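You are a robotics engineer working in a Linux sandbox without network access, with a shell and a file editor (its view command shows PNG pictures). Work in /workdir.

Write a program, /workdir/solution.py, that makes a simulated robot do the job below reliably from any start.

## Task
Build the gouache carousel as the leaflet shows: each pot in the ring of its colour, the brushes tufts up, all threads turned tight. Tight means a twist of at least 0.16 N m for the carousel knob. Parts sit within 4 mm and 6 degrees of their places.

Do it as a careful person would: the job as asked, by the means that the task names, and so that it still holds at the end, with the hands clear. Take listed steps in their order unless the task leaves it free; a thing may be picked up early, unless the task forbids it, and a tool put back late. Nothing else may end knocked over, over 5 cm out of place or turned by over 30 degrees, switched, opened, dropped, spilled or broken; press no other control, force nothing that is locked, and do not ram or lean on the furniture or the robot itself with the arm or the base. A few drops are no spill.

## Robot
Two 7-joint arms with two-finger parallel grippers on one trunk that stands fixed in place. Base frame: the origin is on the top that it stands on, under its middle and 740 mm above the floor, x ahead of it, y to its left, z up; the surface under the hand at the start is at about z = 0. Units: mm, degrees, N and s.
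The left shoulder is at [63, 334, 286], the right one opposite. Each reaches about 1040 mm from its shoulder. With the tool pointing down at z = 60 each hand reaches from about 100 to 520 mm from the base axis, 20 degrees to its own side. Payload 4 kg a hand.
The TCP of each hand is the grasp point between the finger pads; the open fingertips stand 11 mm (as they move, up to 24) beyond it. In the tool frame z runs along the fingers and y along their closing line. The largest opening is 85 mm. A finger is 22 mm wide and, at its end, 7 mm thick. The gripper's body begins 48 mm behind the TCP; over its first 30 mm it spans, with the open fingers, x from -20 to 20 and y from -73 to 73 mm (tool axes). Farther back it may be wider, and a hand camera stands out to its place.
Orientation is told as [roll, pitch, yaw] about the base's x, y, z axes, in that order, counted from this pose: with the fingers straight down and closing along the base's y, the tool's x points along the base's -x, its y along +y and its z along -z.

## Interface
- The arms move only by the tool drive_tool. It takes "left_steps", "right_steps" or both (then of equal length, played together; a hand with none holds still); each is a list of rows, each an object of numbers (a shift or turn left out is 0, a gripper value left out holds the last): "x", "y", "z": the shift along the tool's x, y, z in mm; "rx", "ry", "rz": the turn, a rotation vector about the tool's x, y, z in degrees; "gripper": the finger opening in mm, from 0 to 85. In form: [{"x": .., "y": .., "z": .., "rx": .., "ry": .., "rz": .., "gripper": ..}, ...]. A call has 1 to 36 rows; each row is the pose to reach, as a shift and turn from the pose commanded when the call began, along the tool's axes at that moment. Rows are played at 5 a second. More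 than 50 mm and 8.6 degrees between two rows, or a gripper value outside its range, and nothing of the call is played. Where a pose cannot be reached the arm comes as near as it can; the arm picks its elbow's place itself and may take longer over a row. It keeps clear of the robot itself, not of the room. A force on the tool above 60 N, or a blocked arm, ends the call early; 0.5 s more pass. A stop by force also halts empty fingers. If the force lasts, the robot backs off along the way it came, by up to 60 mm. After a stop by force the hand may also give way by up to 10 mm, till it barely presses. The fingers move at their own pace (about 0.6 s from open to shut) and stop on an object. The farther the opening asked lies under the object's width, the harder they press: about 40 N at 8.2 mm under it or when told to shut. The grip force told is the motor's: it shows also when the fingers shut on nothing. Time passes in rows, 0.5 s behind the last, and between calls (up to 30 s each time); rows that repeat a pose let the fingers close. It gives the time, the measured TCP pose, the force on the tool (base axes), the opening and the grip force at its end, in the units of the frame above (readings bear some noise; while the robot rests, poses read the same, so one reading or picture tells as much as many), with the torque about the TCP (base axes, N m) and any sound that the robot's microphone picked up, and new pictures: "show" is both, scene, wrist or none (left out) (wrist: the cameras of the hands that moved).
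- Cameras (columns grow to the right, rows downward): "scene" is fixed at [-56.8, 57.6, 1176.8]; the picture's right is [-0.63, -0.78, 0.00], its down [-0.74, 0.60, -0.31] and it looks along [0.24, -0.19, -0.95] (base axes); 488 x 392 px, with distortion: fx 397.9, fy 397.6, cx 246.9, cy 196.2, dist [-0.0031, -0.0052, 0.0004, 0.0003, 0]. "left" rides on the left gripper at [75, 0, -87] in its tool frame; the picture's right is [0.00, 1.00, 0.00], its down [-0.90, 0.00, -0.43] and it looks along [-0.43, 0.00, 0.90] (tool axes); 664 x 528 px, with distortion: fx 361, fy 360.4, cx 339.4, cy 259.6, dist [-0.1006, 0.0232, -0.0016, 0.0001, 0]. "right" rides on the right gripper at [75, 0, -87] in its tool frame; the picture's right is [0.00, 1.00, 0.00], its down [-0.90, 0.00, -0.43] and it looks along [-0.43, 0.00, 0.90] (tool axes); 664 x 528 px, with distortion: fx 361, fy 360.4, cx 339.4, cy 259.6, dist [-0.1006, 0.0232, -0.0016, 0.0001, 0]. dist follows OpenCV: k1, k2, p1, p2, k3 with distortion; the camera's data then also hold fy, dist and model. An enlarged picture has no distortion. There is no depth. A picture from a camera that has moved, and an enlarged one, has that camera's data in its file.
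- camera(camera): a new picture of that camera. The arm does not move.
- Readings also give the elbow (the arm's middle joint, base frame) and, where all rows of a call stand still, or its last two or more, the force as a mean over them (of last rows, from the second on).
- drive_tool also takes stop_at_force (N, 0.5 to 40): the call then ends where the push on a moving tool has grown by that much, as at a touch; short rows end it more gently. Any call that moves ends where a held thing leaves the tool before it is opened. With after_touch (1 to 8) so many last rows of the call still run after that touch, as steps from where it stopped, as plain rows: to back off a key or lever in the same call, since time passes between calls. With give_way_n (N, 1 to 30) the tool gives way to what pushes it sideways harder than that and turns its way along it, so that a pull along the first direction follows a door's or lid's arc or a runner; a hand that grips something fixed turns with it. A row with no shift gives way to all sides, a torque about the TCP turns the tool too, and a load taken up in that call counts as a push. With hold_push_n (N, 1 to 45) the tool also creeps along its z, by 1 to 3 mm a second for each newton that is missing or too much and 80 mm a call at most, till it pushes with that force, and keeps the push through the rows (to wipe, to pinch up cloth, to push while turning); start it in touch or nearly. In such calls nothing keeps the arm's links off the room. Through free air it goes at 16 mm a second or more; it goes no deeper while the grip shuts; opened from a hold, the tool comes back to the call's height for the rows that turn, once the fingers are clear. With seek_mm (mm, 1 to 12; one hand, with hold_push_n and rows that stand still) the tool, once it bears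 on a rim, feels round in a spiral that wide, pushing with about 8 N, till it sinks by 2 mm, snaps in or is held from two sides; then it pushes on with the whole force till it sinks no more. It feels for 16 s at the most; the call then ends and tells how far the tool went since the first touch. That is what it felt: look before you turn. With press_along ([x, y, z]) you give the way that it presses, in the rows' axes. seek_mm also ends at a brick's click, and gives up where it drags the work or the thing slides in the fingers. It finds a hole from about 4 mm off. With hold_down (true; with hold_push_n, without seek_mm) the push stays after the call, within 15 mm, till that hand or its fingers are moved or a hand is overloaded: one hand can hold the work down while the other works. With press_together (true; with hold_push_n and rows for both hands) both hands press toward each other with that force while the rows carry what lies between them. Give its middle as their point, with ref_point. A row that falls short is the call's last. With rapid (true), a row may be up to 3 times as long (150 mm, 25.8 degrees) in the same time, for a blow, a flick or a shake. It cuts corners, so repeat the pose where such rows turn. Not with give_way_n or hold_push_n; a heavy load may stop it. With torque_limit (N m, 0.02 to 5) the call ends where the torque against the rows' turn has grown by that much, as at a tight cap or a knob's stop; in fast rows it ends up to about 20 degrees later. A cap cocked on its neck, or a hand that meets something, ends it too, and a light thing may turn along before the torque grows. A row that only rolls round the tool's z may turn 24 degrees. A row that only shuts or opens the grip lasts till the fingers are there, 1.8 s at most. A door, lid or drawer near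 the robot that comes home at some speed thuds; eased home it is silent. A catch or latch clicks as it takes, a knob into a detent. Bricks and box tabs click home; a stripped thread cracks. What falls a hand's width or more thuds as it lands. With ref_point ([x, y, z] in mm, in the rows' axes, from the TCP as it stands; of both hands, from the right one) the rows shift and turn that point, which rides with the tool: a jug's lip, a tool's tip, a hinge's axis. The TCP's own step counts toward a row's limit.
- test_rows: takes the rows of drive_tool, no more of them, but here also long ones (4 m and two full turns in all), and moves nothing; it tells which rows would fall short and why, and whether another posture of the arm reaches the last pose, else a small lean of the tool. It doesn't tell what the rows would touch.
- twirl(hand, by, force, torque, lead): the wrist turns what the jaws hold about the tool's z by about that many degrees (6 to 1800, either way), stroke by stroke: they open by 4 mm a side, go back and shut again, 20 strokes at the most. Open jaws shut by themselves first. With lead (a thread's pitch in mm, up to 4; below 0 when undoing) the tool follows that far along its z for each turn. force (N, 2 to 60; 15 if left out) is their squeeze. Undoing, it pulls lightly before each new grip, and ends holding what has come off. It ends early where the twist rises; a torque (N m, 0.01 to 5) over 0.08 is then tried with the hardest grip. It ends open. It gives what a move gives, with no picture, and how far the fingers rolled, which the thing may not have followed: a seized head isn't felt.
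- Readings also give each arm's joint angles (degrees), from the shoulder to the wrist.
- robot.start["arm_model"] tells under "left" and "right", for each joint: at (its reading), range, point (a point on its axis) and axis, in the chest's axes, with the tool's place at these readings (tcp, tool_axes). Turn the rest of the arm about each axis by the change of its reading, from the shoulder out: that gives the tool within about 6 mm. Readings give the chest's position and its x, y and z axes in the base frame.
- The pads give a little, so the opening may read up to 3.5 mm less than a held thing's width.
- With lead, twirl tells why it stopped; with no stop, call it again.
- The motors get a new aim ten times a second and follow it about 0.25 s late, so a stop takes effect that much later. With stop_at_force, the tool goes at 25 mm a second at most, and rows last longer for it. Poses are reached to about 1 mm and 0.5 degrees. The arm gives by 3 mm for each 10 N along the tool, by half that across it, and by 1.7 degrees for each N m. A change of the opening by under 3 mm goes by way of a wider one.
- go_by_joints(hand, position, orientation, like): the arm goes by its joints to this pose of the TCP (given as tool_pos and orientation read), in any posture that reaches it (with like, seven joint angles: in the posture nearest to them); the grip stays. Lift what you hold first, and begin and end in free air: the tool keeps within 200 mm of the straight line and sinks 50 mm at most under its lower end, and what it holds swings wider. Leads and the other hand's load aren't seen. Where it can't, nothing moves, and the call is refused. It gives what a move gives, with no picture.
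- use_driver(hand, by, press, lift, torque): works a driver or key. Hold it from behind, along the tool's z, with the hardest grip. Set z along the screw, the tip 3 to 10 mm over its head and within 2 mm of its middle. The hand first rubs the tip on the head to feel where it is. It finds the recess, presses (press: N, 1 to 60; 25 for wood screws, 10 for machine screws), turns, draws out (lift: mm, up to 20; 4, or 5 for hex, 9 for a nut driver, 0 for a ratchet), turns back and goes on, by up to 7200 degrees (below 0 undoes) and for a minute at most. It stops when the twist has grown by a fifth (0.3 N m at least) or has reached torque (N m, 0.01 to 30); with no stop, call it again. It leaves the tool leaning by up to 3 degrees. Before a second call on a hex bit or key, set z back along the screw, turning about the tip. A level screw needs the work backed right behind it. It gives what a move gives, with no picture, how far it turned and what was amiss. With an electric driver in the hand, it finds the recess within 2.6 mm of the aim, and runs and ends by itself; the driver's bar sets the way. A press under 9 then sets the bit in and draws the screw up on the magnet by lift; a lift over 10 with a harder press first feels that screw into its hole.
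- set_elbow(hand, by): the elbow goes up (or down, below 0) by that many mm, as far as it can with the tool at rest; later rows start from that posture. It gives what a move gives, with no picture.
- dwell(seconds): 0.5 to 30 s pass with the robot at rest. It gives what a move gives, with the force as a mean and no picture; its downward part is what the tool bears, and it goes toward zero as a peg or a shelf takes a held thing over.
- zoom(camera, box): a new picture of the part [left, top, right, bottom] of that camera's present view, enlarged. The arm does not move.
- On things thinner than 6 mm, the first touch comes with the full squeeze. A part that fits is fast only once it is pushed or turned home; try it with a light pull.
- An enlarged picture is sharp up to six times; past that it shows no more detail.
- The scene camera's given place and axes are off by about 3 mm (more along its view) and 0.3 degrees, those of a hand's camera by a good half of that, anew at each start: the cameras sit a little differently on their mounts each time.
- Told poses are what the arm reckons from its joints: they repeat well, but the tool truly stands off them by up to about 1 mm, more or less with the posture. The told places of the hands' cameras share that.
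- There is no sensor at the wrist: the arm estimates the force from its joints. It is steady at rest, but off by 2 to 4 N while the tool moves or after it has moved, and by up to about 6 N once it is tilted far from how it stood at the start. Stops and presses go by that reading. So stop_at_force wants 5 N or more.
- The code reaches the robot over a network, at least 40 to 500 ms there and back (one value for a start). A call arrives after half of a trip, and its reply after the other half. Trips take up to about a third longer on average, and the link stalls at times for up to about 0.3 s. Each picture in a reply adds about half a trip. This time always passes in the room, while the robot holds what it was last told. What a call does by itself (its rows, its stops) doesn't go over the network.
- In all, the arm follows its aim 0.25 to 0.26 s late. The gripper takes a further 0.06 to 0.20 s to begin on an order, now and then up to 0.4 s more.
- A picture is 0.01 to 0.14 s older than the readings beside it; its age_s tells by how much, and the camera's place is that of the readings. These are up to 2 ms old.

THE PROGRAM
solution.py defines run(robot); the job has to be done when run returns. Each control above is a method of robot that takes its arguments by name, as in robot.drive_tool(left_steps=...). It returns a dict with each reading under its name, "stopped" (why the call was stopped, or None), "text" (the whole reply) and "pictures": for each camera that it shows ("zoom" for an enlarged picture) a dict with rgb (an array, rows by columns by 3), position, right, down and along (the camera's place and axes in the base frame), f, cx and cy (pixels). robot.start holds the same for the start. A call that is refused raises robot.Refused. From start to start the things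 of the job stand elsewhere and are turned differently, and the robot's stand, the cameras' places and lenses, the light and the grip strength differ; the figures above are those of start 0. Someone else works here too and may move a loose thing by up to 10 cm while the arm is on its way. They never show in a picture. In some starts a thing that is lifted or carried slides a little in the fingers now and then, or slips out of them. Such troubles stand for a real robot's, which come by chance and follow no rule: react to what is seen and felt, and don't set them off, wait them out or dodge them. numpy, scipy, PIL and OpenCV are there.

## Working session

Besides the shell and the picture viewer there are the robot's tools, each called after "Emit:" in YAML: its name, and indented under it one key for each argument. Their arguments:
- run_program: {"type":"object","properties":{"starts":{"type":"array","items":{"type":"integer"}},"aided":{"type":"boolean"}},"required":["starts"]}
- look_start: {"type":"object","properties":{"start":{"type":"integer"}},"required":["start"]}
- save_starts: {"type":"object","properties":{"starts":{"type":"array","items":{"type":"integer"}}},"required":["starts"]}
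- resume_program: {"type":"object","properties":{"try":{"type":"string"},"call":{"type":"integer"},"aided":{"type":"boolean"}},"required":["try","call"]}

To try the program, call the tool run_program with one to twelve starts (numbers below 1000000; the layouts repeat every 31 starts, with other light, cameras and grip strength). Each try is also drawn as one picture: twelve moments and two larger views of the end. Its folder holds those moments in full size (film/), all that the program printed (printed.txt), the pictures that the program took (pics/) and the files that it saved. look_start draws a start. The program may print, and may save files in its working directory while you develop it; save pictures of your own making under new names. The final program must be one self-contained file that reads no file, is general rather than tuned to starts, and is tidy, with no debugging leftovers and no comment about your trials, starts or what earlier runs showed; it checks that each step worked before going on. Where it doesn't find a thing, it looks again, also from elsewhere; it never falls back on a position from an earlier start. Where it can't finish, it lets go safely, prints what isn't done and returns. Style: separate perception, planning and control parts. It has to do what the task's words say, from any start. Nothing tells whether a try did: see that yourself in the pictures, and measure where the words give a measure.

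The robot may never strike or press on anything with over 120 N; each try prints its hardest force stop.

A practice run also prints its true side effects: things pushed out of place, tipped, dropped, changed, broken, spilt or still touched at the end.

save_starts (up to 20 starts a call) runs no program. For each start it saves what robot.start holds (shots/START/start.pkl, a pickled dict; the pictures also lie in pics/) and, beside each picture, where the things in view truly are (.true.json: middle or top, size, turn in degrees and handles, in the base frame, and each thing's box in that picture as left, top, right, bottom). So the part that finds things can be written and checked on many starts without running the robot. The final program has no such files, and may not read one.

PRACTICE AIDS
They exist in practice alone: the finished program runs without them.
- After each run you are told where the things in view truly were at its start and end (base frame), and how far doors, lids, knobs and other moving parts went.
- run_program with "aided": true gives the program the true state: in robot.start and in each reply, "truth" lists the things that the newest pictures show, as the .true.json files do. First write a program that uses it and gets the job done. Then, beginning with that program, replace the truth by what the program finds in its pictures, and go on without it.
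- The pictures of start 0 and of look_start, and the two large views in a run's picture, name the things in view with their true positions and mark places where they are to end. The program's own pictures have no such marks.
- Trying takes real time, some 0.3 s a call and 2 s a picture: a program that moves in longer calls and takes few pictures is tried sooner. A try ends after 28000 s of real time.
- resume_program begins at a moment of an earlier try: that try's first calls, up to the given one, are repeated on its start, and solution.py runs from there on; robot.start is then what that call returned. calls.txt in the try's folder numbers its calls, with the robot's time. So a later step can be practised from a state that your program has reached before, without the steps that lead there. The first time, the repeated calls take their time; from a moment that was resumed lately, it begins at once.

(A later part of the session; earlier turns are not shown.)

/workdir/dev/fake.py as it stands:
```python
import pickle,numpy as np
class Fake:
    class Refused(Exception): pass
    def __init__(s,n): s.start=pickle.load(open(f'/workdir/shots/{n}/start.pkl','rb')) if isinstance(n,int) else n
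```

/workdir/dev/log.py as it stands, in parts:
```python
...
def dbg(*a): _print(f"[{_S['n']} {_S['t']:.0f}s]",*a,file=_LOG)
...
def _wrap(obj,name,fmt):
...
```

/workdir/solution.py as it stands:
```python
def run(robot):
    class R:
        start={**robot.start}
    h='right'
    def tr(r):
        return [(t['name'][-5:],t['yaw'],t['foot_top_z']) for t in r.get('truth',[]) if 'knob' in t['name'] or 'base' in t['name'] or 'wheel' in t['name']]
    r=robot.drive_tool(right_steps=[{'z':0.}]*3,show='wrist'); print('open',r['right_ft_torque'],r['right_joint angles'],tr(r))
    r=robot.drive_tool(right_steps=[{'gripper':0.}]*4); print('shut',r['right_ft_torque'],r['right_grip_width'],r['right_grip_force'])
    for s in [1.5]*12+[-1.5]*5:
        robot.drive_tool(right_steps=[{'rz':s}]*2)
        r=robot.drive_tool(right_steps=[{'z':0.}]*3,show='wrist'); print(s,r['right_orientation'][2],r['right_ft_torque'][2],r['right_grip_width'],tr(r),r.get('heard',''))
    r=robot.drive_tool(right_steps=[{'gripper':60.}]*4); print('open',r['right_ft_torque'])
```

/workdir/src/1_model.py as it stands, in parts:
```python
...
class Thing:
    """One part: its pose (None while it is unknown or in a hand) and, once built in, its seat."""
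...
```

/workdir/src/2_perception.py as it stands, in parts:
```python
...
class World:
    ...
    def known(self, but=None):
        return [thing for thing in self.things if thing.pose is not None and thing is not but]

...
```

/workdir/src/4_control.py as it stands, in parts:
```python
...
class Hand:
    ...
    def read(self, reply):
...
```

```bash
cd /workdir && cat src/4_control.py src/5_job.py
```

```text
# =============================================================================
# Control
# =============================================================================

REST_AXES = np.diag([-1.0, 1.0, -1.0])


class Hand:
    """One arm with its gripper and camera: its newest readings and its moves."""

    TOUCH, TWIST_ASKED = 6.0, 0.25

    def __init__(self, robot, side):
        self.robot, self.side = robot, side
        self.arm = Kinematics(robot.start, side)
        self.mount = CAMERA_MOUNT
        self.load = None
        self.grip = 0.0
        self.partner = None
        self.read(robot.start)

    def read(self, reply):
        axes = Rotation.from_euler("xyz", reply[f"{self.side}_orientation"], degrees=True).as_matrix()
        self.pose = Pose(reply[f"{self.side}_tool_pos"], axes @ REST_AXES)
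        self.joints = np.array(reply[f"{self.side}_joint angles"], float)
        self.opening = float(np.clip(reply[f"{self.side}_grip_width"], 0, FULL_OPENING))
        self.squeezing = reply[f"{self.side}_grip_force"] > 5
        self.force = np.array(reply[f"{self.side}_force"], float)
        self.torque = np.array(reply[f"{self.side}_ft_torque"], float)

    @property
    def carried(self):
        """The held thing where it is now."""
        thing, hold = self.load
        return thing.at(self.pose @ hold)

    def call(self, control, **arguments):
        try:
            reply = getattr(self.robot, control)(**arguments)
        except self.robot.Refused as refusal:
            raise NoWay(f"{control} was refused: {refusal}") from refusal
        before = self.pose.p
        self.read(reply)
        self.partner.read(reply)
        if self.load is not None and self.opening < self.grip - 3:
            thing, back = self.load[0], before - self.pose.p
            thing.last_seen, self.load = self.carried.middle + unit(back) * min(np.linalg.norm(back) / 2, 80), None
            raise Slipped(f"the {thing.name} slipped out of the fingers")
        return reply

    def drive(self, rows, **options):
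        return self.call("drive_tool", **{f"{self.side}_steps": rows}, **options)

    def rows_to(self, pose, step):
        shift = self.pose.R.T @ (pose.p - self.pose.p)
        twist = Rotation.from_matrix(self.pose.R.T @ pose.R).as_rotvec(degrees=True)
        count = max(1, math.ceil(max(np.linalg.norm(shift) / step, np.linalg.norm(twist) / 7)))
        rows = [dict(zip(("x", "y", "z", "rx", "ry", "rz"), (np.r_[shift, twist] * share).tolist()))
                for share in np.linspace(0, 1, min(count, 34) + 1)[1:]]
        return rows + rows[-1:]

    def move(self, pose, step=25.0):
        """Moves the tool straight through free air."""
        stopped = self.drive(self.rows_to(pose, step))["stopped"]
        if stopped or np.linalg.norm(self.pose.p - pose.p) > 4:
            raise Trouble(f"the {self.side} hand stopped short: {stopped}")

    def feel(self, pose, step=5.0, force=TOUCH):
        """Moves the tool straight and slowly till it touches something; gives how far short it stopped."""
        way = unit(pose.p - self.pose.p)
        self.drive(self.rows_to(pose, step), stop_at_force=force)
        return (pose.p - self.pose.p) @ way

    def hop(self, joints, pose=None):
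        """One straight joint move to the posture, whose tool pose may be given exactly."""
        pose = pose or self.arm.forward(joints)[0]
        angles = Rotation.from_matrix(pose.R @ REST_AXES.T).as_euler("xyz", degrees=True)
        stopped = self.call("go_by_joints", hand=self.side, position=pose.p.tolist(),
                            orientation=angles.tolist(), like=joints.tolist())["stopped"]
        if stopped:
            raise Trouble(f"the {self.side} arm stopped short: {stopped}")

    def set_opening(self, opening):
        if abs(opening - self.opening) > 1:
            self.drive([{"gripper": float(np.clip(opening, 0, FULL_OPENING))}] * 2)

    def take(self, thing, width):
        """Shuts the fingers on a thing of this width, which the hand then holds."""
        self.drive([{"gripper": max(width - 10.0, 0.0)}] * 3)
        if not width - 5 < self.opening < width + 2.5:
            raise Trouble(f"the fingers shut to {self.opening:.0f} mm on the {thing.name}")
        self.load, self.grip = (thing, Transfers.expected_hold(thing, self.pose)), self.opening

    def let_go(self, opening):
        thing = self.load[0]
        thing.pose, self.load = self.carried.pose, None
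        self.set_opening(opening)

    def twirl(self, by):
        """Turns the knob between the fingers on its thread; tells whether its twist ended that."""
        reply = self.call("twirl", hand=self.side, by=by, force=20.0, torque=self.TWIST_ASKED, lead=math.copysign(THREAD_PITCH, by))
        return "twist" in (reply["stopped"] or "")

    def twist(self):
        """The twist (N m) with which the knob between the fingers resists a small further turn."""
        opening = self.opening
        self.drive([{"gripper": 0.0}] * 3)
        rest = self.torque
        self.drive([{"rz": 2.0}] * 3)
        twist = (rest - self.torque) @ self.pose.axis
        self.set_opening(opening)
        return twist

    def picture(self):
        return self.drive([{"z": 0.0}], show="wrist")["pictures"][self.side]


class Arms:
    """Takes the hands through the room, each arm keeping out of the other's way."""

    def __init__(self, robot, world):
        self.left, self.right = self.hands = [Hand(robot, side) for side in ("left", "right")]
        self.left.partner, self.right.partner = self.right, self.left
        self.room = Room(self.hands, world)
        self.paths = Paths(self.room)

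    def make_way(self, hand, postures):
        """Moves the other arm aside if it is near any of these postures of the hand's arm."""
        other = hand.partner
        for margin in (60.0, 30.0, Room.ARM_GAP):
            rests = self.paths.rests(other, postures, margin)
            if rests is None:
                return
            for rest in rests:
                try:
                    route = self.paths.route(other, rest)
                except NoWay:
                    continue
                for posture in route:
                    other.hop(posture)
                return
        raise NoWay(f"the {other.side} arm cannot make way")

    def travel(self, hand, pose, then=()):
        """Takes the tool to the pose, with room to go on to the further poses."""
        goal, spare = hand.arm.inverse(pose)
        if spare < 0:
            raise NoWay(f"the {hand.side} arm does not reach there")
        route = self.paths.route(hand, goal, alone=True)
        self.make_way(hand, [hand.joints, *route, *(hand.arm.inverse(further)[0] for further in then)])
        for posture in route[:-1]:
            hand.hop(posture)
        hand.hop(goal, pose)

    def lift(self, hand):
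        """Takes a hand up from among the parts, letting go of whatever it pinches without knowing."""
        if hand.load is None and hand.squeezing:
            hand.set_opening(hand.opening + 10)
        for _ in range(3):
            centres, radii = self.room.body(hand, hand.joints, hand.opening, hand.load)
            if (np.minimum(self.room.part_distance(centres), centres[:, 2]) - radii).min() < 20:
                hand.move(backed(hand.pose, 35.0), step=15.0)

    def park(self, hand, shun):
        """Takes a hand high up and away from a place."""
        for posture in self.paths.high_postures(hand)[:40]:
            if np.hypot(*(hand.arm.forward(posture)[0].p - shun)[:2]) > 240:
                with contextlib.suppress(NoWay):
                    for via in self.paths.route(hand, posture):
                        hand.hop(via)
                    return

    def look(self, hand):
        picture = hand.picture()
        return View(picture, hand.pose, hand.mount, self.room.blockers(hand))

    def look_at(self, target, distance, shun=()):
        """A view of the target by whichever empty hand gets it best."""
        for hand in self.hands:
            if hand.load is None and self.room.clearance(hand, hand.joints[None], FULL_OPENING)[0] > 5:
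                hand.set_opening(FULL_OPENING)
        options = [option for hand in self.hands if hand.load is None
                   for option in self.paths.viewpoints(hand, target, distance, shun=shun)[:5]]
        for _, hand, pose in sorted(options, key=lambda option: option[0]):
            try:
                self.travel(hand, pose)
            except NoWay:
                continue
            return self.look(hand)
        raise NoWay("no camera gets a view of that place")
# =============================================================================
# The job
# =============================================================================


class Scout:
    """Takes the pictures from which the room and the parts become known."""

    # Side, then bearing and reach from that shoulder, height, tilt, and whether a picture is taken.
    SURVEY = [("left", 5, 340, 350, -8, True), ("left", 5, 390, 370, 25, True),
              ("right", -50, 330, 350, -8, True), ("right", 0, 340, 350, -8, True), ("right", 0, 390, 370, 25, True),
              ("right", 40, 470, 370, 22, True), ("right", 55, 360, 350, -12, True), ("right", -20, 330, 350, 0, False),
              ("left", -50, 370, 350, -10, True), ("left", -35, 470, 370, 22, True)]
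    SEARCH_VIEWS = 20

    def __init__(self, arms, world):
        self.arms, self.world, self.room = arms, world, arms.room
        self.first_views = []

    def survey(self):
        """Looks over the whole table from high up, and finds the furniture and the parts."""
        for hand in self.arms.hands:
            hand.move(hand.pose.raised(max(0.0, 350 - hand.pose.p[2])))
        aside = 2.0 * len(self.first_views)
        for side, bearing, reach, level, tilt, pictured in self.SURVEY:
            hand = getattr(self.arms, side)
            place = hand.arm.shoulder * [1, 1, 0] + reach * heading(bearing) + level * UP
            with contextlib.suppress(NoWay):
                self.arms.travel(hand, Pose(place, tool_axes(bearing + aside, tilt)))
                if pictured:
                    self.first_views.append(self.arms.look(hand))
        room = self.room
        room.far_wall, room.left_wall, room.leaflet = find_furniture(self.first_views)
        corner = np.array([room.far_wall, room.left_wall])
        self.world.table = np.array([corner - [TABLE_DEPTH, TABLE_LENGTH], corner])
        for view in self.first_views:
            view.cover(room.leaflet_balls())
        self.world.update(self.first_views)
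        return True

    def glance(self, target, distance, shun=()):
        """A view of the target, with all that it shows brought up to date."""
        view = self.arms.look_at(target, distance, shun)
        if self.world.wheel.seat is not None and self.world.shows_wheel(view):
            with contextlib.suppress(Trouble):
                self.world.track(view)
        self.world.update([view], target)
        return view

    def search(self, thing):
        """Looks at the places where a thing may be, likeliest first, until it is found."""
        world = self.world
        if thing.pose is not None:
            return
        places = Sheet(*world.table, 25.0).points + 20 * UP
        chance = np.where(self.room.leaflet_distance(places) > 0, 1.0, 0.0)
        hunches = []
        if thing.lost:
            chance *= 0.01 + np.exp(-np.linalg.norm((places - thing.last_seen)[..., :2], axis=-1) / 80)
            hunches = [thing.at(world.seat_pose(seat)).middle for seat in world.free_seats(thing)] + [thing.last_seen * [1, 1, 0] + 30 * UP]
            hunches = [place for place in hunches if np.hypot(*(place - thing.last_seen)[:2]) < 120]
        else:
            for view in self.first_views:
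                chance *= 1 - 0.97 * view.covers(places)
        eyes, examined = [], []
        for _ in range(self.SEARCH_VIEWS):
            target = places[np.unravel_index(cv2.GaussianBlur(chance, (0, 0), 1.5).argmax(), chance.shape)]
            try:
                view = self.glance(target, 320.0, eyes)
            except NoWay:
                chance *= np.where(np.linalg.norm(places - target, axis=-1) < 90, 0.05, 1.0)
                continue
            for place in [*Clues(view, world, thing).suspects(thing)[:2], *hunches]:
                if thing.pose is None and sum(np.linalg.norm(place - old) < 30 for old in examined) < 2:
                    examined.append(place)
                    self.examine(thing, place)
            if thing.pose is not None:
                return
            hunches = []
            eyes.append(view.pose.p)
            chance *= 1 - 0.8 * view.covers(places)
        raise Missing(f"the {thing.name} was not found")

    def examine(self, thing, place):
        """Looks at a place from several sides until it is clear whether and how the thing lies there."""
        clues = []
        for doubt in (np.inf, np.inf, 0.1, 0.06, 0.0):
            try:
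                view = self.glance(place, 170.0 + max(thing.radius, 0.5 * thing.height), [clue.view.pose.p for clue in clues])
            except NoWay:
                return
            if thing.pose is not None:
                return
            clues.append(Clues(view, self.world, thing))
            pose, merit, lead = self.world.recognise(clues, thing, place)
            if merit < 0.5:
                return
            if merit > 0.7 and lead > doubt:
                return self.world.accept(clues, thing, pose)
            place = thing.at(pose).middle

    def inspect(self):
        """Looks the carousel over; a part that cannot be seen in its seat is lost."""
        views = []
        for thing in self.world.parts:
            if thing.seat in SEATS and not any(self.world.looks_seated(view, thing) for view in views):
                for count in range(2):
                    views.append(self.glance(thing.middle, 260.0, [view.pose.p for view in views[len(views) - count:]]))
                    if self.world.looks_seated(views[-1], thing):
                        break
                else:
                    print(f"The {thing.name} does not show in its seat")
                    thing.lose()

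    def calibrate(self, hand):
        """Finds how the camera sits on the hand, from views of the base at two heights and two turns."""
        base = self.world.base
        self.search(base)
        views = []
        for pose in self.arms.paths.calibration_poses(hand, base.pose.p):
            self.arms.travel(hand, pose)
            views.append(self.arms.look(hand))
        guess = base.at(base.pose)
        support = fit(views, guess, [6, 6, 0, 0, 0, 0], others=self.world.known(but=base),
                      reaches=(6, 4, 2.5, 1.2, 0.8, 0.6), mount_spread=[1.5, 1.5, 3, 0.25, 0.25, 0.25])
        if support < 0.4:
            base.lose()
            raise Trouble("the base was not seen clearly")
        base.pose, hand.mount = guess.pose, views[0].tool.inverse() @ views[0].pose
        self.world.update(views, base.pose.p)
        return True


class Builder:
    """Builds the carousel in the leaflet's order."""

    ATTEMPTS = 10

    def __init__(self, robot):
        self.world = world = World()
        self.arms = Arms(robot, world)
        self.room = self.arms.room
        self.scout = Scout(self.arms, world)
        self.transfers = Transfers(self.room, self.arms.paths)
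        self.steps = [[world.bearing], [world.wheel], [world.knob], world.cups, *([pot] for pot in world.pots), world.brushes]
        self.tight = False
        self.missing = set()

    def build(self):
        world = self.world
        self.persist(self.scout.survey)
        for hand in self.arms.hands:
            self.persist(self.scout.calibrate, hand)
        for step in self.steps[:3]:
            self.persist(self.install, step)
        self.persist(self.tighten)
        for _ in range(3):
            self.fill_wheel()
            self.persist(self.inspect)
            if not self.undone():
                return

    def fill_wheel(self):
        """Works on the first step that is not done, again and again; one that will not work is left out."""
        steps = self.steps[3:]
        for _ in range(2 * len(self.world.parts)):
            step = next((step for step in steps if any(thing.seat is None for thing in step)), None)
            if step is None:
                return
            try:
                self.persist(self.install, step)
            except Trouble as trouble:
                print(f"Going on without the {step[0].name}: {trouble}")
                steps.remove(step)

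    def persist(self, step, *arguments):
        """Tries a step until it tells that it is done."""
        troubled = False
        for _ in range(self.ATTEMPTS):
            try:
                if troubled or any(hand.load for hand in self.arms.hands):
                    self.recover()
                if step(*arguments):
                    return
                troubled = False
            except Missing:
                raise
            except Trouble as trouble:
                print(f"Trouble: {trouble}")
                troubled = True
        raise Trouble("a step failed again and again")

    def recover(self):
        """Gets both hands empty and up."""
        for hand in self.arms.hands:
            self.arms.lift(hand)
            if hand.load is not None:
                self.put_down(hand)

    def put_down(self, hand):
        """Puts the held thing on a free place of the table."""
        thing = hand.load[0]
        for rest in self.transfers.resting_poses(thing, thing.last_seen):
            with contextlib.suppress(NoWay):
                return self.place(hand, rest, None, hand.pose)
        raise NoWay(f"there is no place to put the {thing.name} down")

    def inspect(self):
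        self.scout.inspect()
        return True

    def find_all(self, needed):
        """Searches for every part whose place is unknown, since the hands must not run into one."""
        for thing in [self.world.base, *needed, *self.world.parts]:
            if thing in needed or thing not in self.missing:
                try:
                    self.scout.search(thing)
                except Missing:
                    self.missing.add(thing)
        if all(thing.pose is None for thing in needed):
            raise Missing(f"the {needed[0].name} was not found")

    def install(self, things):
        """Brings one of the things into a seat, or a step nearer to that; tells whether one is in."""
        loose = [thing for thing in things if thing.seat is None]
        if not loose:
            return True
        self.find_all(loose)
        if any(thing.seat is not None for thing in loose):
            return True
        transfer = self.transfers.choose([thing for thing in loose if thing.pose is not None])
        print(f"The {transfer.hand.side} hand takes the {transfer.thing.name} to: {transfer.seat or 'a free place'}")
        self.transfers.failed.append(transfer)
        self.pick(transfer)
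        self.place(transfer.hand, transfer.goal, transfer.seat, transfer.place)
        self.transfers.failed.clear()
        return transfer.seat is not None

    def pick(self, transfer):
        hand, thing, pick = transfer.hand, transfer.thing, transfer.pick
        high, near = Transfers.LOOK_RISE, Transfers.NEAR_RISE
        hand.set_opening(transfer.opening)
        self.arms.travel(hand, backed(pick, high), then=[pick])
        for rise in (high, near):
            if rise == near:
                hand.move(backed(pick, near))
            before = thing.pose
            self.world.refine(self.arms.look(hand), thing, whole=rise == high)
            pick = self.transfers.follow(transfer, pick, before)
        try:
            if hand.feel(pick) > 2.5:
                raise Trouble(f"the fingers met something on their way to the {thing.name}")
            hand.take(thing, self.transfers.width(thing))
        finally:
            thing.lose()
        if hand.feel(backed(pick, 20.0), force=25.0) > 3:
            hand.let_go(transfer.opening)
            thing.lose()
            raise Trouble(f"the {thing.name} is caught on something")
        hand.move(backed(pick, high))

    def measure_hold(self, hand, view):
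        """Measures how the held thing sits in the fingers; tells whether it was seen clearly."""
        thing, hold = hand.load
        hold, support = fit_in_hand(view, thing, hold)
        if support > 0.3:
            hand.load = (thing, hold)
        return support > 0.3

    def place(self, hand, goal, seat, tool):
        """Sets the held thing down at the goal, with the tool turned about as given."""
        thing = hand.load[0]
        hover, mouth = Transfers.hover_rise(thing, seat), self.transfers.mouth(thing, seat)
        tool, release = self.transfers.placement(hand, goal, seat, tool)
        self.arms.travel(hand, tool.raised(hover), then=self.transfers.working_poses(tool, seat))
        for _ in range(3):
            for rise in (mouth + 12, mouth + 3):
                view = self.arms.look(hand)
                if not self.measure_hold(hand, view) and seat is not None:
                    raise Trouble(f"the {thing.name} was not seen clearly in the hand")
                if seat is not None:
                    if thing.kind != "wheel":
                        self.world.track(view, [hand.carried])
                    goal = self.transfers.goal(thing, seat)
                tool, release = self.transfers.placement(hand, goal, seat, tool)
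                hand.move(tool.raised(rise), step=15.0)
            short = hand.feel(tool, step=2.0)
            if short < (10 if seat == "on the thread" else 2.5) or seat is None:
                break
            print(f"Trouble: the {thing.name} stopped {short:.1f} mm short of its place")
            hand.move(tool.raised(mouth + 15), step=10.0)
        else:
            raise Trouble(f"the {thing.name} does not go into its place")
        if seat == "on the thread":
            return self.screw(hand, tool)
        hand.let_go(release)
        thing.seat = seat
        if thing.kind != "wheel":
            thing.pose = goal
        self.world.reseat()
        hand.move(hand.pose.shifted(-45 * hand.pose.axis) if seat in TUBES else hand.pose.raised(hover), step=15.0)
        if short >= 2.5 or seat is not None and not self.confirm(hand, thing):
            thing.lose()
            raise Trouble(f"the {thing.name} does not stand as it should")

    def confirm(self, hand, thing):
        """Whether the hand's camera, or else a second look, shows the thing in its seat."""
        view = self.arms.look(hand)
        with contextlib.suppress(Trouble):
            self.world.track(view)
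        return self.world.looks_seated(view, thing) or self.world.looks_seated(self.scout.glance(thing.middle, 220.0), thing)

    def screw(self, hand, tool):
        """Turns the knob between the fingers down; the tool pose is that for the knob fully down."""
        knob = self.world.knob
        hand.load, knob.seat = None, "on the thread"
        self.world.reseat()
        twist = 0.0
        for _ in range(6):
            resisted = hand.twirl(1800.0)
            hand.move(tool)
            twist = hand.twist() if resisted else 0.0
            if twist > 1.25 * TIGHT_TWIST:
                break
        hand.move(tool.raised(Transfers.hover_rise(knob, knob.seat)))
        self.tight = twist > 1.25 * TIGHT_TWIST and self.confirm(hand, knob)
        print(f"The knob resists with {twist:.2f} N m and is {'' if self.tight else 'not yet '}down tight")

    def tighten(self):
        """Unless the knob is down tight, backs it off by a turn, as for a crossed thread, and turns it down anew."""
        knob = self.world.knob
        if self.tight:
            return True
        if knob.seat is None:
            return self.install([knob]) and self.tight
        transfer = self.transfers.plan(knob, knob.pose, knob.seat)
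        if transfer is None:
            raise NoWay("no hand gets at the knob")
        hand, tool = transfer.hand, transfer.place
        hand.set_opening(self.transfers.width(knob) + 18)
        self.arms.travel(hand, tool.raised(Transfers.hover_rise(knob, knob.seat)), then=self.transfers.working_poses(tool, knob.seat))
        if not self.world.knob_on_spindle(self.arms.look(hand)):
            knob.lose()
            raise Trouble("the knob is not on the spindle")
        hand.feel(tool)
        hand.twirl(-360.0)
        self.screw(hand, tool)
        return self.tight

    def undone(self):
        """What is still to do, in words."""
        world = self.world
        left = [f"the {thing.name} is not in its place" for thing in world.parts if thing.seat is None and thing is not world.base]
        return left + ["the knob is not tight"] * (not self.tight)

    def finish(self):
        """Leaves the hands empty and clear of the work, and tells how it stands."""
        for hand in self.arms.hands:
            with contextlib.suppress(Trouble):
                self.persist(lambda: self.recover() or True)
            with contextlib.suppress(Trouble):
                if hand.load is not None:
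                    hand.feel(hand.pose.raised(-hand.carried.lowest))
                    hand.let_go(hand.opening + 10)
                    self.arms.lift(hand)
                if self.world.base.pose is not None:
                    self.arms.park(hand, self.world.base.pose.p)
        print("Not done: " + "; ".join(self.undone()) if self.undone() else "The carousel is built.")


def run(robot):
    builder = Builder(robot)
    try:
        builder.build()
    except Trouble as trouble:
        print(f"Giving up: {trouble}")
    finally:
        builder.finish()
```

```bash
cd /workdir && cat dev/log.py dev/load.py dev/t10.py dev/build.py dev/v.py
```

```text
# ---- dev logging ----
import pickle,time,traceback
np.set_printoptions(precision=2,suppress=True,linewidth=170)
_LOG=open('log.txt','w',buffering=1); _S={'n':0,'t':0,'truth':None,'cpu':time.process_time()}
_print=print
def dbg(*a): _print(f"[{_S['n']} {_S['t']:.0f}s]",*a,file=_LOG)
def print(*a):
    dbg('##',*a)
    if not str(a[0]).startswith(('   ','The ')): _print(f"[{_S['n']}]",*a)
class _Robot:
    def __init__(s,r): s._r=r; s.start=r.start; s.Refused=r.Refused
    def __getattr__(s,name):
        f=getattr(s._r,name)
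        def g(**k):
            cpu=time.process_time()-_S['cpu']; _S['n']+=1
            try: r=f(**k)
            except s.Refused as e: dbg(name,'REFUSED',e); raise
            _S['cpu']=time.process_time(); _S['t']=r.get('t',_S['t'])
            if r.get('truth'): _S['truth']=r['truth']
            side=k.get('hand') or ('left' if 'left_steps' in k else 'right')
            a={x:(f"{len(v)}x"+str({i:round(j,1) for i,j in v[-1].items() if abs(j)>0.05}) if x.endswith('steps') else v) for x,v in k.items() if x not in('position','orientation','like','hand')}
            err=''
            if f'{side}_tool_pos' in r:
                M=Pose(r[f'{side}_tool_pos'],Rotation.from_euler('xyz',r[f'{side}_orientation'],degrees=True).as_matrix()@REST_AXES); C=_S.get(side)
                if name=='go_by_joints': C=Pose(k['position'],Rotation.from_euler('xyz',k['orientation'],degrees=True).as_matrix()@REST_AXES)
                elif name=='drive_tool' and C and not r['stopped'] and 'hold_push_n' not in k:
                    w=k[f'{side}_steps'][-1]; C=C@Pose([w.get(c,0) for c in 'xyz'],Rotation.from_rotvec([w.get('r'+c,0) for c in 'xyz'],degrees=True).as_matrix())
                else: C=M
                _S[side]=C; err=f"e{(M.p-C.p).round(1)}{_rv(M.R@C.R.T).round(1)}"
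            if f'{side}_tool_pos' in r: dbg(name[:5],side[0],*[f"{x}={v}" if not x.endswith('steps') else v for x,v in a.items()],'->',r[f'{side}_tool_pos'],err,'F',r[f'{side}_force'],'w',r[f'{side}_grip_width'],r[f'{side}_grip_force'],r['stopped'] or '',f'cpu{cpu:.1f}' if cpu>1 else '',{x:v for x,v in r.items() if 'sound' in x or 'heard' in x} or '')
            if r.get('stopped') or name=='twirl' or 'seek_mm' in k: dbg('TEXT',' | '.join(l for l in r['text'].split('\n') if not l.startswith(('left_','right_','chest','t:'))))
            return r
        return g
_look=Arms.look
def _look2(s,hand):
    pic=hand.picture(); B=s.room.blockers(hand); W=s.room.world
    pp=lambda P: P and (P.p,P.R)
    pickle.dump(dict(pic={**pic,'rgb':cv2.imencode('.png',np.asarray(pic['rgb']))[1]},side=hand.side,tool=pp(hand.pose),mount=pp(hand.mount),blockers=B.astype(np.float32),
        things=[(pp(t.pose),t.seat,t.last_seen) for t in W.things],table=W.table,room=(s.room.far_wall,s.room.left_wall,s.room.leaflet),
        hands=[(h.joints,pp(h.pose),h.opening,pp(h.mount),h.load and (W.things.index(h.load[0]),pp(h.load[1]))) for h in s.hands],truth=_S['truth'],arm={k:v for k,v in hand.robot.start.items() if k not in('pictures','truth')}),open(f"look{_S['n']:04d}.pkl",'wb'))
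    return View(pic,hand.pose,hand.mount,B)
Arms.look=_look2
def _wrap(obj,name,fmt):
    f=getattr(obj,name) if not isinstance(obj,dict) else obj[name]
    def g(*a,**k):
        r=f(*a,**k)
        try: dbg('  ',name,fmt(r,*a,**k))
        except Exception as e: dbg('fmt',name,repr(e))
        return r
    if isinstance(obj,dict): obj[name]=g
    else: setattr(obj,name,g)
_rv=lambda R: Rotation.from_matrix(R).as_rotvec(degrees=True)
_wrap(globals(),'fit_in_hand',lambda r,v,t,h,*a,**k: f"sup {r[1]:.2f} d {r[0].p-h.p} rot {_rv(r[0].R@h.R.T)} hold {r[0].p}")
_wrap(World,'track',lambda r,W,v,*a: f"base {W.base.pose.p} "+(f"wheel yaw {azimuth(W.wheel.pose.R[:,0]):.2f} axis {np.degrees(W.wheel.pose.axis[:2])}" if W.wheel.seat else ''))
_wrap(World,'refine',lambda r,W,v,t,**k: f"{t.pose.p} truth {[x['centre'] for x in _S['truth'] or [] if np.linalg.norm(x['centre']-t.middle)<20]} mid {t.middle}")
_wrap(Scout,'calibrate',lambda r,s,h: f"{h.side} {(CAMERA_MOUNT.inverse()@h.mount).p} {_rv((CAMERA_MOUNT.inverse()@h.mount).R)} base {s.world.base.pose.p}")
_wrap(Transfers,'choose',lambda r,*a: f"cost {r.cost:.0f} lean {angle_between(r.pick.axis,-UP):.0f}/{angle_between(r.place.axis,-UP):.0f} opening {r.opening}")
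_run=run
def run(robot):
    try: _run(_Robot(robot))
    except Exception: dbg(traceback.format_exc()); _print(traceback.format_exc()[-900:])
    _print('calls',_S['n'],'t',_S['t'],'cpu',round(time.process_time()))
import glob,pickle,sys,time
for f in sorted(glob.glob('/workdir/src/[0-9]_*.py')): exec(compile(open(f).read(),f,'exec'))
exec(open('/workdir/dev/fake.py').read())
np.set_printoptions(precision=2,suppress=True,linewidth=170)
SURVEYS=sorted(glob.glob('/workdir/runs/009_*/survey.pkl')+glob.glob('/workdir/runs/010_*/survey.pkl'),key=lambda f:int(f.split('start')[1].split('/')[0]))
def cap2balls(caps):
    out=[]
    for c in caps:
        a,b,r=np.array(c[:3]),np.array(c[3:6]),c[6]
        out+=[(*p,r) for p in np.linspace(a,b,2+int(2*np.linalg.norm(b-a)/r))]
    return np.array(out)
def survey(f):
    d=pickle.load(open(f,'rb')); r=Fake(d['start']); L,R=Hand(r,'left'),Hand(r,'right'); L.partner,R.partner=R,L; room=Room([L,R],World()); views=[]; truth={}
    for s in d['shots']:
        L.joints,R.joints=s['q']; h=L if s['side']=='left' else R; P=Pose(*s['pose'])
        h.pose=P
        v=View(s['pic'],P,CAMERA_MOUNT,room.blockers(h)); v.side=s['side']; views.append(v)
        for t in s['truth']:
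            n=t['name'].replace('small ','').replace(' gouache pot','')
            truth[(n,tuple(t['centre']))]=t
    return views,[(n,np.array(c),t) for (n,c),t in truth.items()],room
def save(name,ims,cols=None,scale=1):
    ims=[np.clip(i,0,255).astype(np.uint8) for i in ims]; ims=[np.dstack([i]*3) if i.ndim==2 else i for i in ims]
    if scale!=1: ims=[cv2.resize(i,None,fx=scale,fy=scale,interpolation=cv2.INTER_AREA if scale<1 else cv2.INTER_CUBIC) for i in ims]
    cols=cols or len(ims); H=max(i.shape[0] for i in ims);W=max(i.shape[1] for i in ims)
    S=np.zeros((H*((len(ims)+cols-1)//cols),W*cols,3),np.uint8)
    for k,i in enumerate(ims): S[k//cols*H:k//cols*H+i.shape[0],k%cols*W:k%cols*W+i.shape[1]]=i
    cv2.imwrite(f'/workdir/view/{name}.png',S[...,::-1])
def ld(n):
    p=pickle.load(open(f'/workdir/runs/{n}.pkl','rb')); c=Pose(p['position'],Rotation.from_matrix(np.column_stack([p['right'],p['down'],p['along']])).as_matrix())
    return View(p,c@CAMERA_MOUNT.inverse(),CAMERA_MOUNT,np.zeros((0,4)))
def mk(kind,p,R=None,name=None):
    t=Thing(kind,name or kind); t.pose=Pose(p,R); return t
def overlay(v,things,others=(),sc=2,crop=None,found=False):
    im=cv2.resize(v.rgb*(150/np.percentile(v.rgb,80)),None,fx=sc,fy=sc,interpolation=cv2.INTER_CUBIC).clip(0,255).astype(np.uint8); allp=[]
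    for t in things:
        P,r,o,c=match_edges(v,t,others,1.0); uv=(v.project(P)+.5)*sc-.5; allp.append(uv)
        for q,oo,cc in zip(uv,o,c): cv2.circle(im,tuple((q*16).round().astype(int)),int(16*0.9),(0,255,255) if abs(oo)<1 and cc>.4 else (255,0,255),-1,cv2.LINE_AA,4)
    a=np.vstack(allp)
    if crop and len(a):
        lo=np.maximum(a.min(0)-crop,0).astype(int); hi=(a.max(0)+crop).astype(int); im=im[lo[1]:hi[1],lo[0]:hi[0]]
    return im
def layout(n):
    d=pickle.load(open('/workdir/dev/layouts.pkl','rb'))[n]; r=Fake(n); L,R=Hand(r,'left'),Hand(r,'right'); L.partner,R.partner=R,L
    W=World(); room=Room([L,R],W); room.far_wall,room.left_wall,room.leaflet=d['far'],d['left'],d['leaf']; W.table=np.array([[d['far']-TABLE_DEPTH,d['left']-TABLE_LENGTH],[d['far'],d['left']]])
    for t,p in zip(W.things,d['poses']): t.pose=p and Pose(*p)
    for h in (L,R): h.joints=np.array([0,10,0,88,0,90,0.]); h.pose=h.arm.forward(h.joints)[0]
    P=Paths(room); return W,room,P,Transfers(room,P),L,R
def lk(run,n):
    """restores the state at a logged look: view, world, arms, hand, truth"""
    d=pickle.load(open(glob.glob(f'/workdir/runs/{run}*/look{n:04d}.pkl')[0],'rb')); P=lambda p: p and Pose(*p)
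    W=World(); A=Arms(Fake(d['arm']),W); W.table=d['table']; A.room.far_wall,A.room.left_wall,A.room.leaflet=d['room']
    for t,(p,s,l) in zip(W.things,d['things']): t.pose,t.seat,t.last_seen=P(p),s,l
    for h,(q,p,o,m,ld_) in zip(A.hands,d['hands']): h.joints,h.pose,h.opening,h.mount,h.load=q,P(p),o,P(m),ld_ and (W.things[ld_[0]],P(ld_[1]))
    pic={**d['pic'],'rgb':cv2.imdecode(d['pic']['rgb'],1)}
    v=View(pic,P(d['tool']),P(d['mount']),d['blockers'].astype(float)); v.raw=pic['rgb']
    return v,W,A,getattr(A,d['side']),d['truth']
def looks(run): return sorted(int(f[-8:-4]) for f in glob.glob(f'/workdir/runs/{run}*/look*.pkl'))
rv=lambda R: Rotation.from_matrix(R).as_rotvec(degrees=True)
exec(open('/workdir/dev/load.py').read())
out={}
for f in SURVEYS:
    views,truth,room=survey(f); t0=time.time()
    far,left,leaf=find_furniture(views); W=World(); W.table=np.array([[far-TABLE_DEPTH,left-TABLE_LENGTH],[far,left]])
    fr,r,l=leaf
    B=np.array([(fr+s*LEAFLET_DEPTH+8,y,s*LEAFLET_HEIGHT-4,20) for s in np.linspace(.06,.96,12) for y in np.linspace(r+25,l-25,17)])
    for v in views: v.cover(B)
    W.update(views)
    bad=[t.name for t in W.things if t.pose is None]; errs=[]
    for n,c,t in truth:
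        cand=[u for u in W.parts if u.pose is not None and (u.paint==n or u.kind in n and u.kind!='pot')]
        if cand: errs.append((round(float(min(np.linalg.norm((u.middle-c)[:2]) for u in cand)),1),n))
    print(f.split('/')[-2],round(time.time()-t0,1),'missing',bad,sorted(errs)[-3:],'knob',W.knob.pose and W.knob.pose.p[:2].round(),(np.array(leaf)-W.base.pose.p[[0,1,1]]).round(),[b.pose and round(b.pose.p[2]) for b in W.brushes])
    out[int(f.split('start')[1].split('/')[0])]=dict(far=far,left=left,leaf=leaf,poses=[t.pose and (t.pose.p,t.pose.R) for t in W.things])
pickle.dump(out,open('dev/layouts.pkl','wb'))
import sys,glob
parts=[open(f).read() for f in sorted(glob.glob('/workdir/src/[0-9]_*.py'))]
extra=[open(f).read() for f in sys.argv[1:]]
open('/workdir/solution.py','w').write('\n\n'.join(parts+extra))
exec(open('/workdir/dev/load.py').read())
# v.py cols scale run:n ... (overlay of known things; suffix r = raw)
ims=[]
for a in sys.argv[3:]:
    run,ns=a.split(':')
    for n in ns.split(','):
        raw=n.endswith('r'); k=int(n.rstrip('r')); k=min(x for x in looks(run) if x>=k); v,W,A,h,tr=lk(run,k); sc=float(sys.argv[2])
        T=[t for t in W.known()+([h.carried] if h.load else []) if t.kind in CIRCLES]
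        im=cv2.resize(v.raw,None,fx=sc,fy=sc,interpolation=cv2.INTER_AREA if sc<1 else cv2.INTER_CUBIC) if raw else overlay(v,T,T,sc)
        cv2.putText(im,f'{run[4:]} {k}',(4,14),0,.5,(255,255,0),1); ims.append(im)
save('x',ims,int(sys.argv[1]))
```

```bash
cd /workdir && cp dev/layouts.pkl dev/layouts_old.pkl && OMP_NUM_THREADS=1 python3 dev/t10.py
```

```text
009_start1 9.7 missing [] [(1.4, 'violet'), (1.5, 'gold'), (2.1, 'bearing ring')] knob [ 191. -337.] [ 205. -347.  108.] [16, 16, 16]
010_start3 9.7 missing [] [(2.7, 'scarlet'), (2.7, 'white'), (3.1, 'black')] knob [ 379. -487.] [ 201. -354.  101.] [16, 16, 16]
010_start4 10.7 missing [] [(2.7, 'umber'), (3.0, 'turquoise'), (4.2, 'white')] knob [ 67. 100.] [ 200. -348.  107.] [16, 16, 16]
010_start7 10.7 missing [] [(2.3, 'paint wheel'), (2.6, 'umber'), (3.4, 'gold')] knob [ 428. -367.] [ 182. -346.  109.] [16, 16, 16]
010_start10 11.5 missing [] [(3.2, 'white'), (3.3, 'violet'), (4.5, 'gouache brush')] knob [ 421. -186.] [ 193. -330.  125.] [16, 16, 16]
010_start12 10.8 missing [] [(2.3, 'rose'), (2.9, 'paint wheel'), (3.4, 'bearing ring')] knob [ 411. -338.] [ 196. -344.  111.] [16, 16, 16]
010_start15 9.3 missing ['turquoise pot'] [(3.9, 'green'), (3.9, 'rinsing cup'), (4.9, 'white')] knob [ 557. -327.] [ 202. -350.  105.] [16, 16, 16]
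010_start18 10.0 missing [] [(1.7, 'rinsing cup'), (1.9, 'lemon'), (2.2, 'paint wheel')] knob [ 309. -261.] [ 195. -352.  103.] [16, 16, 16]
010_start21 9.8 missing [] [(1.8, 'white'), (2.1, 'bearing ring'), (3.1, 'paint wheel')] knob [ 280. -294.] [ 201. -347.  108.] [16, 16, 16]
010_start26 8.3 missing [] [(2.8, 'rose'), (3.2, 'bearing ring'), (4.8, 'paint wheel')] knob [286.  72.] [ 204. -350.  105.] [16, 16, 16]
010_start29 8.3 missing [] [(1.3, 'white'), (1.5, 'lemon'), (2.6, 'paint wheel')] knob [112. -95.] [ 200. -348.  107.] [16, 16, 16]
```

```bash
cd /workdir && python3 - <<'E'
s=open('dev/log.py').read()
s=s.replace("_run=run\n","""_wrap(World,'recognise',lambda r,W,c,t,p: f"{t.name} n{len(c)} at {p} -> mid {t.at(r[0]).middle} axis {r[0].axis} merit {r[1]:.2f} lead {r[2]:.2f} truth {[(x['name'],x['centre']) for x in _S['truth'] or [] if np.linalg.norm(x['centre']-t.at(r[0]).middle)<20]}")
def _seated(r,W,view,thing):
    guess=thing.at(thing.pose); sup=fit([view], guess, [0.7, 0.7, 3, 1, 1, 0], others=W.known(but=thing), reaches=(3, 2, 1.2, 0.8))
    return f"{thing.name} {r} sup {sup:.2f} d {guess.pose.p-thing.pose.p}"
_wrap(World,'looks_seated',_seated)
_wrap(Hand,'twist',lambda r,h: f"{r:.3f}")
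_lose=Thing.lose
def _lose2(t):
    if t.pose is not None: dbg('   lose',t.name,t.middle,traceback.extract_stack()[-2].name)
    _lose(t)
Thing.lose=_lose2
_run=run
""")
open('dev/log.py','w').write(s)
E
python3 dev/build.py dev/log.py && python3 -m py_compile solution.py && echo ok
```

```text
ok
```

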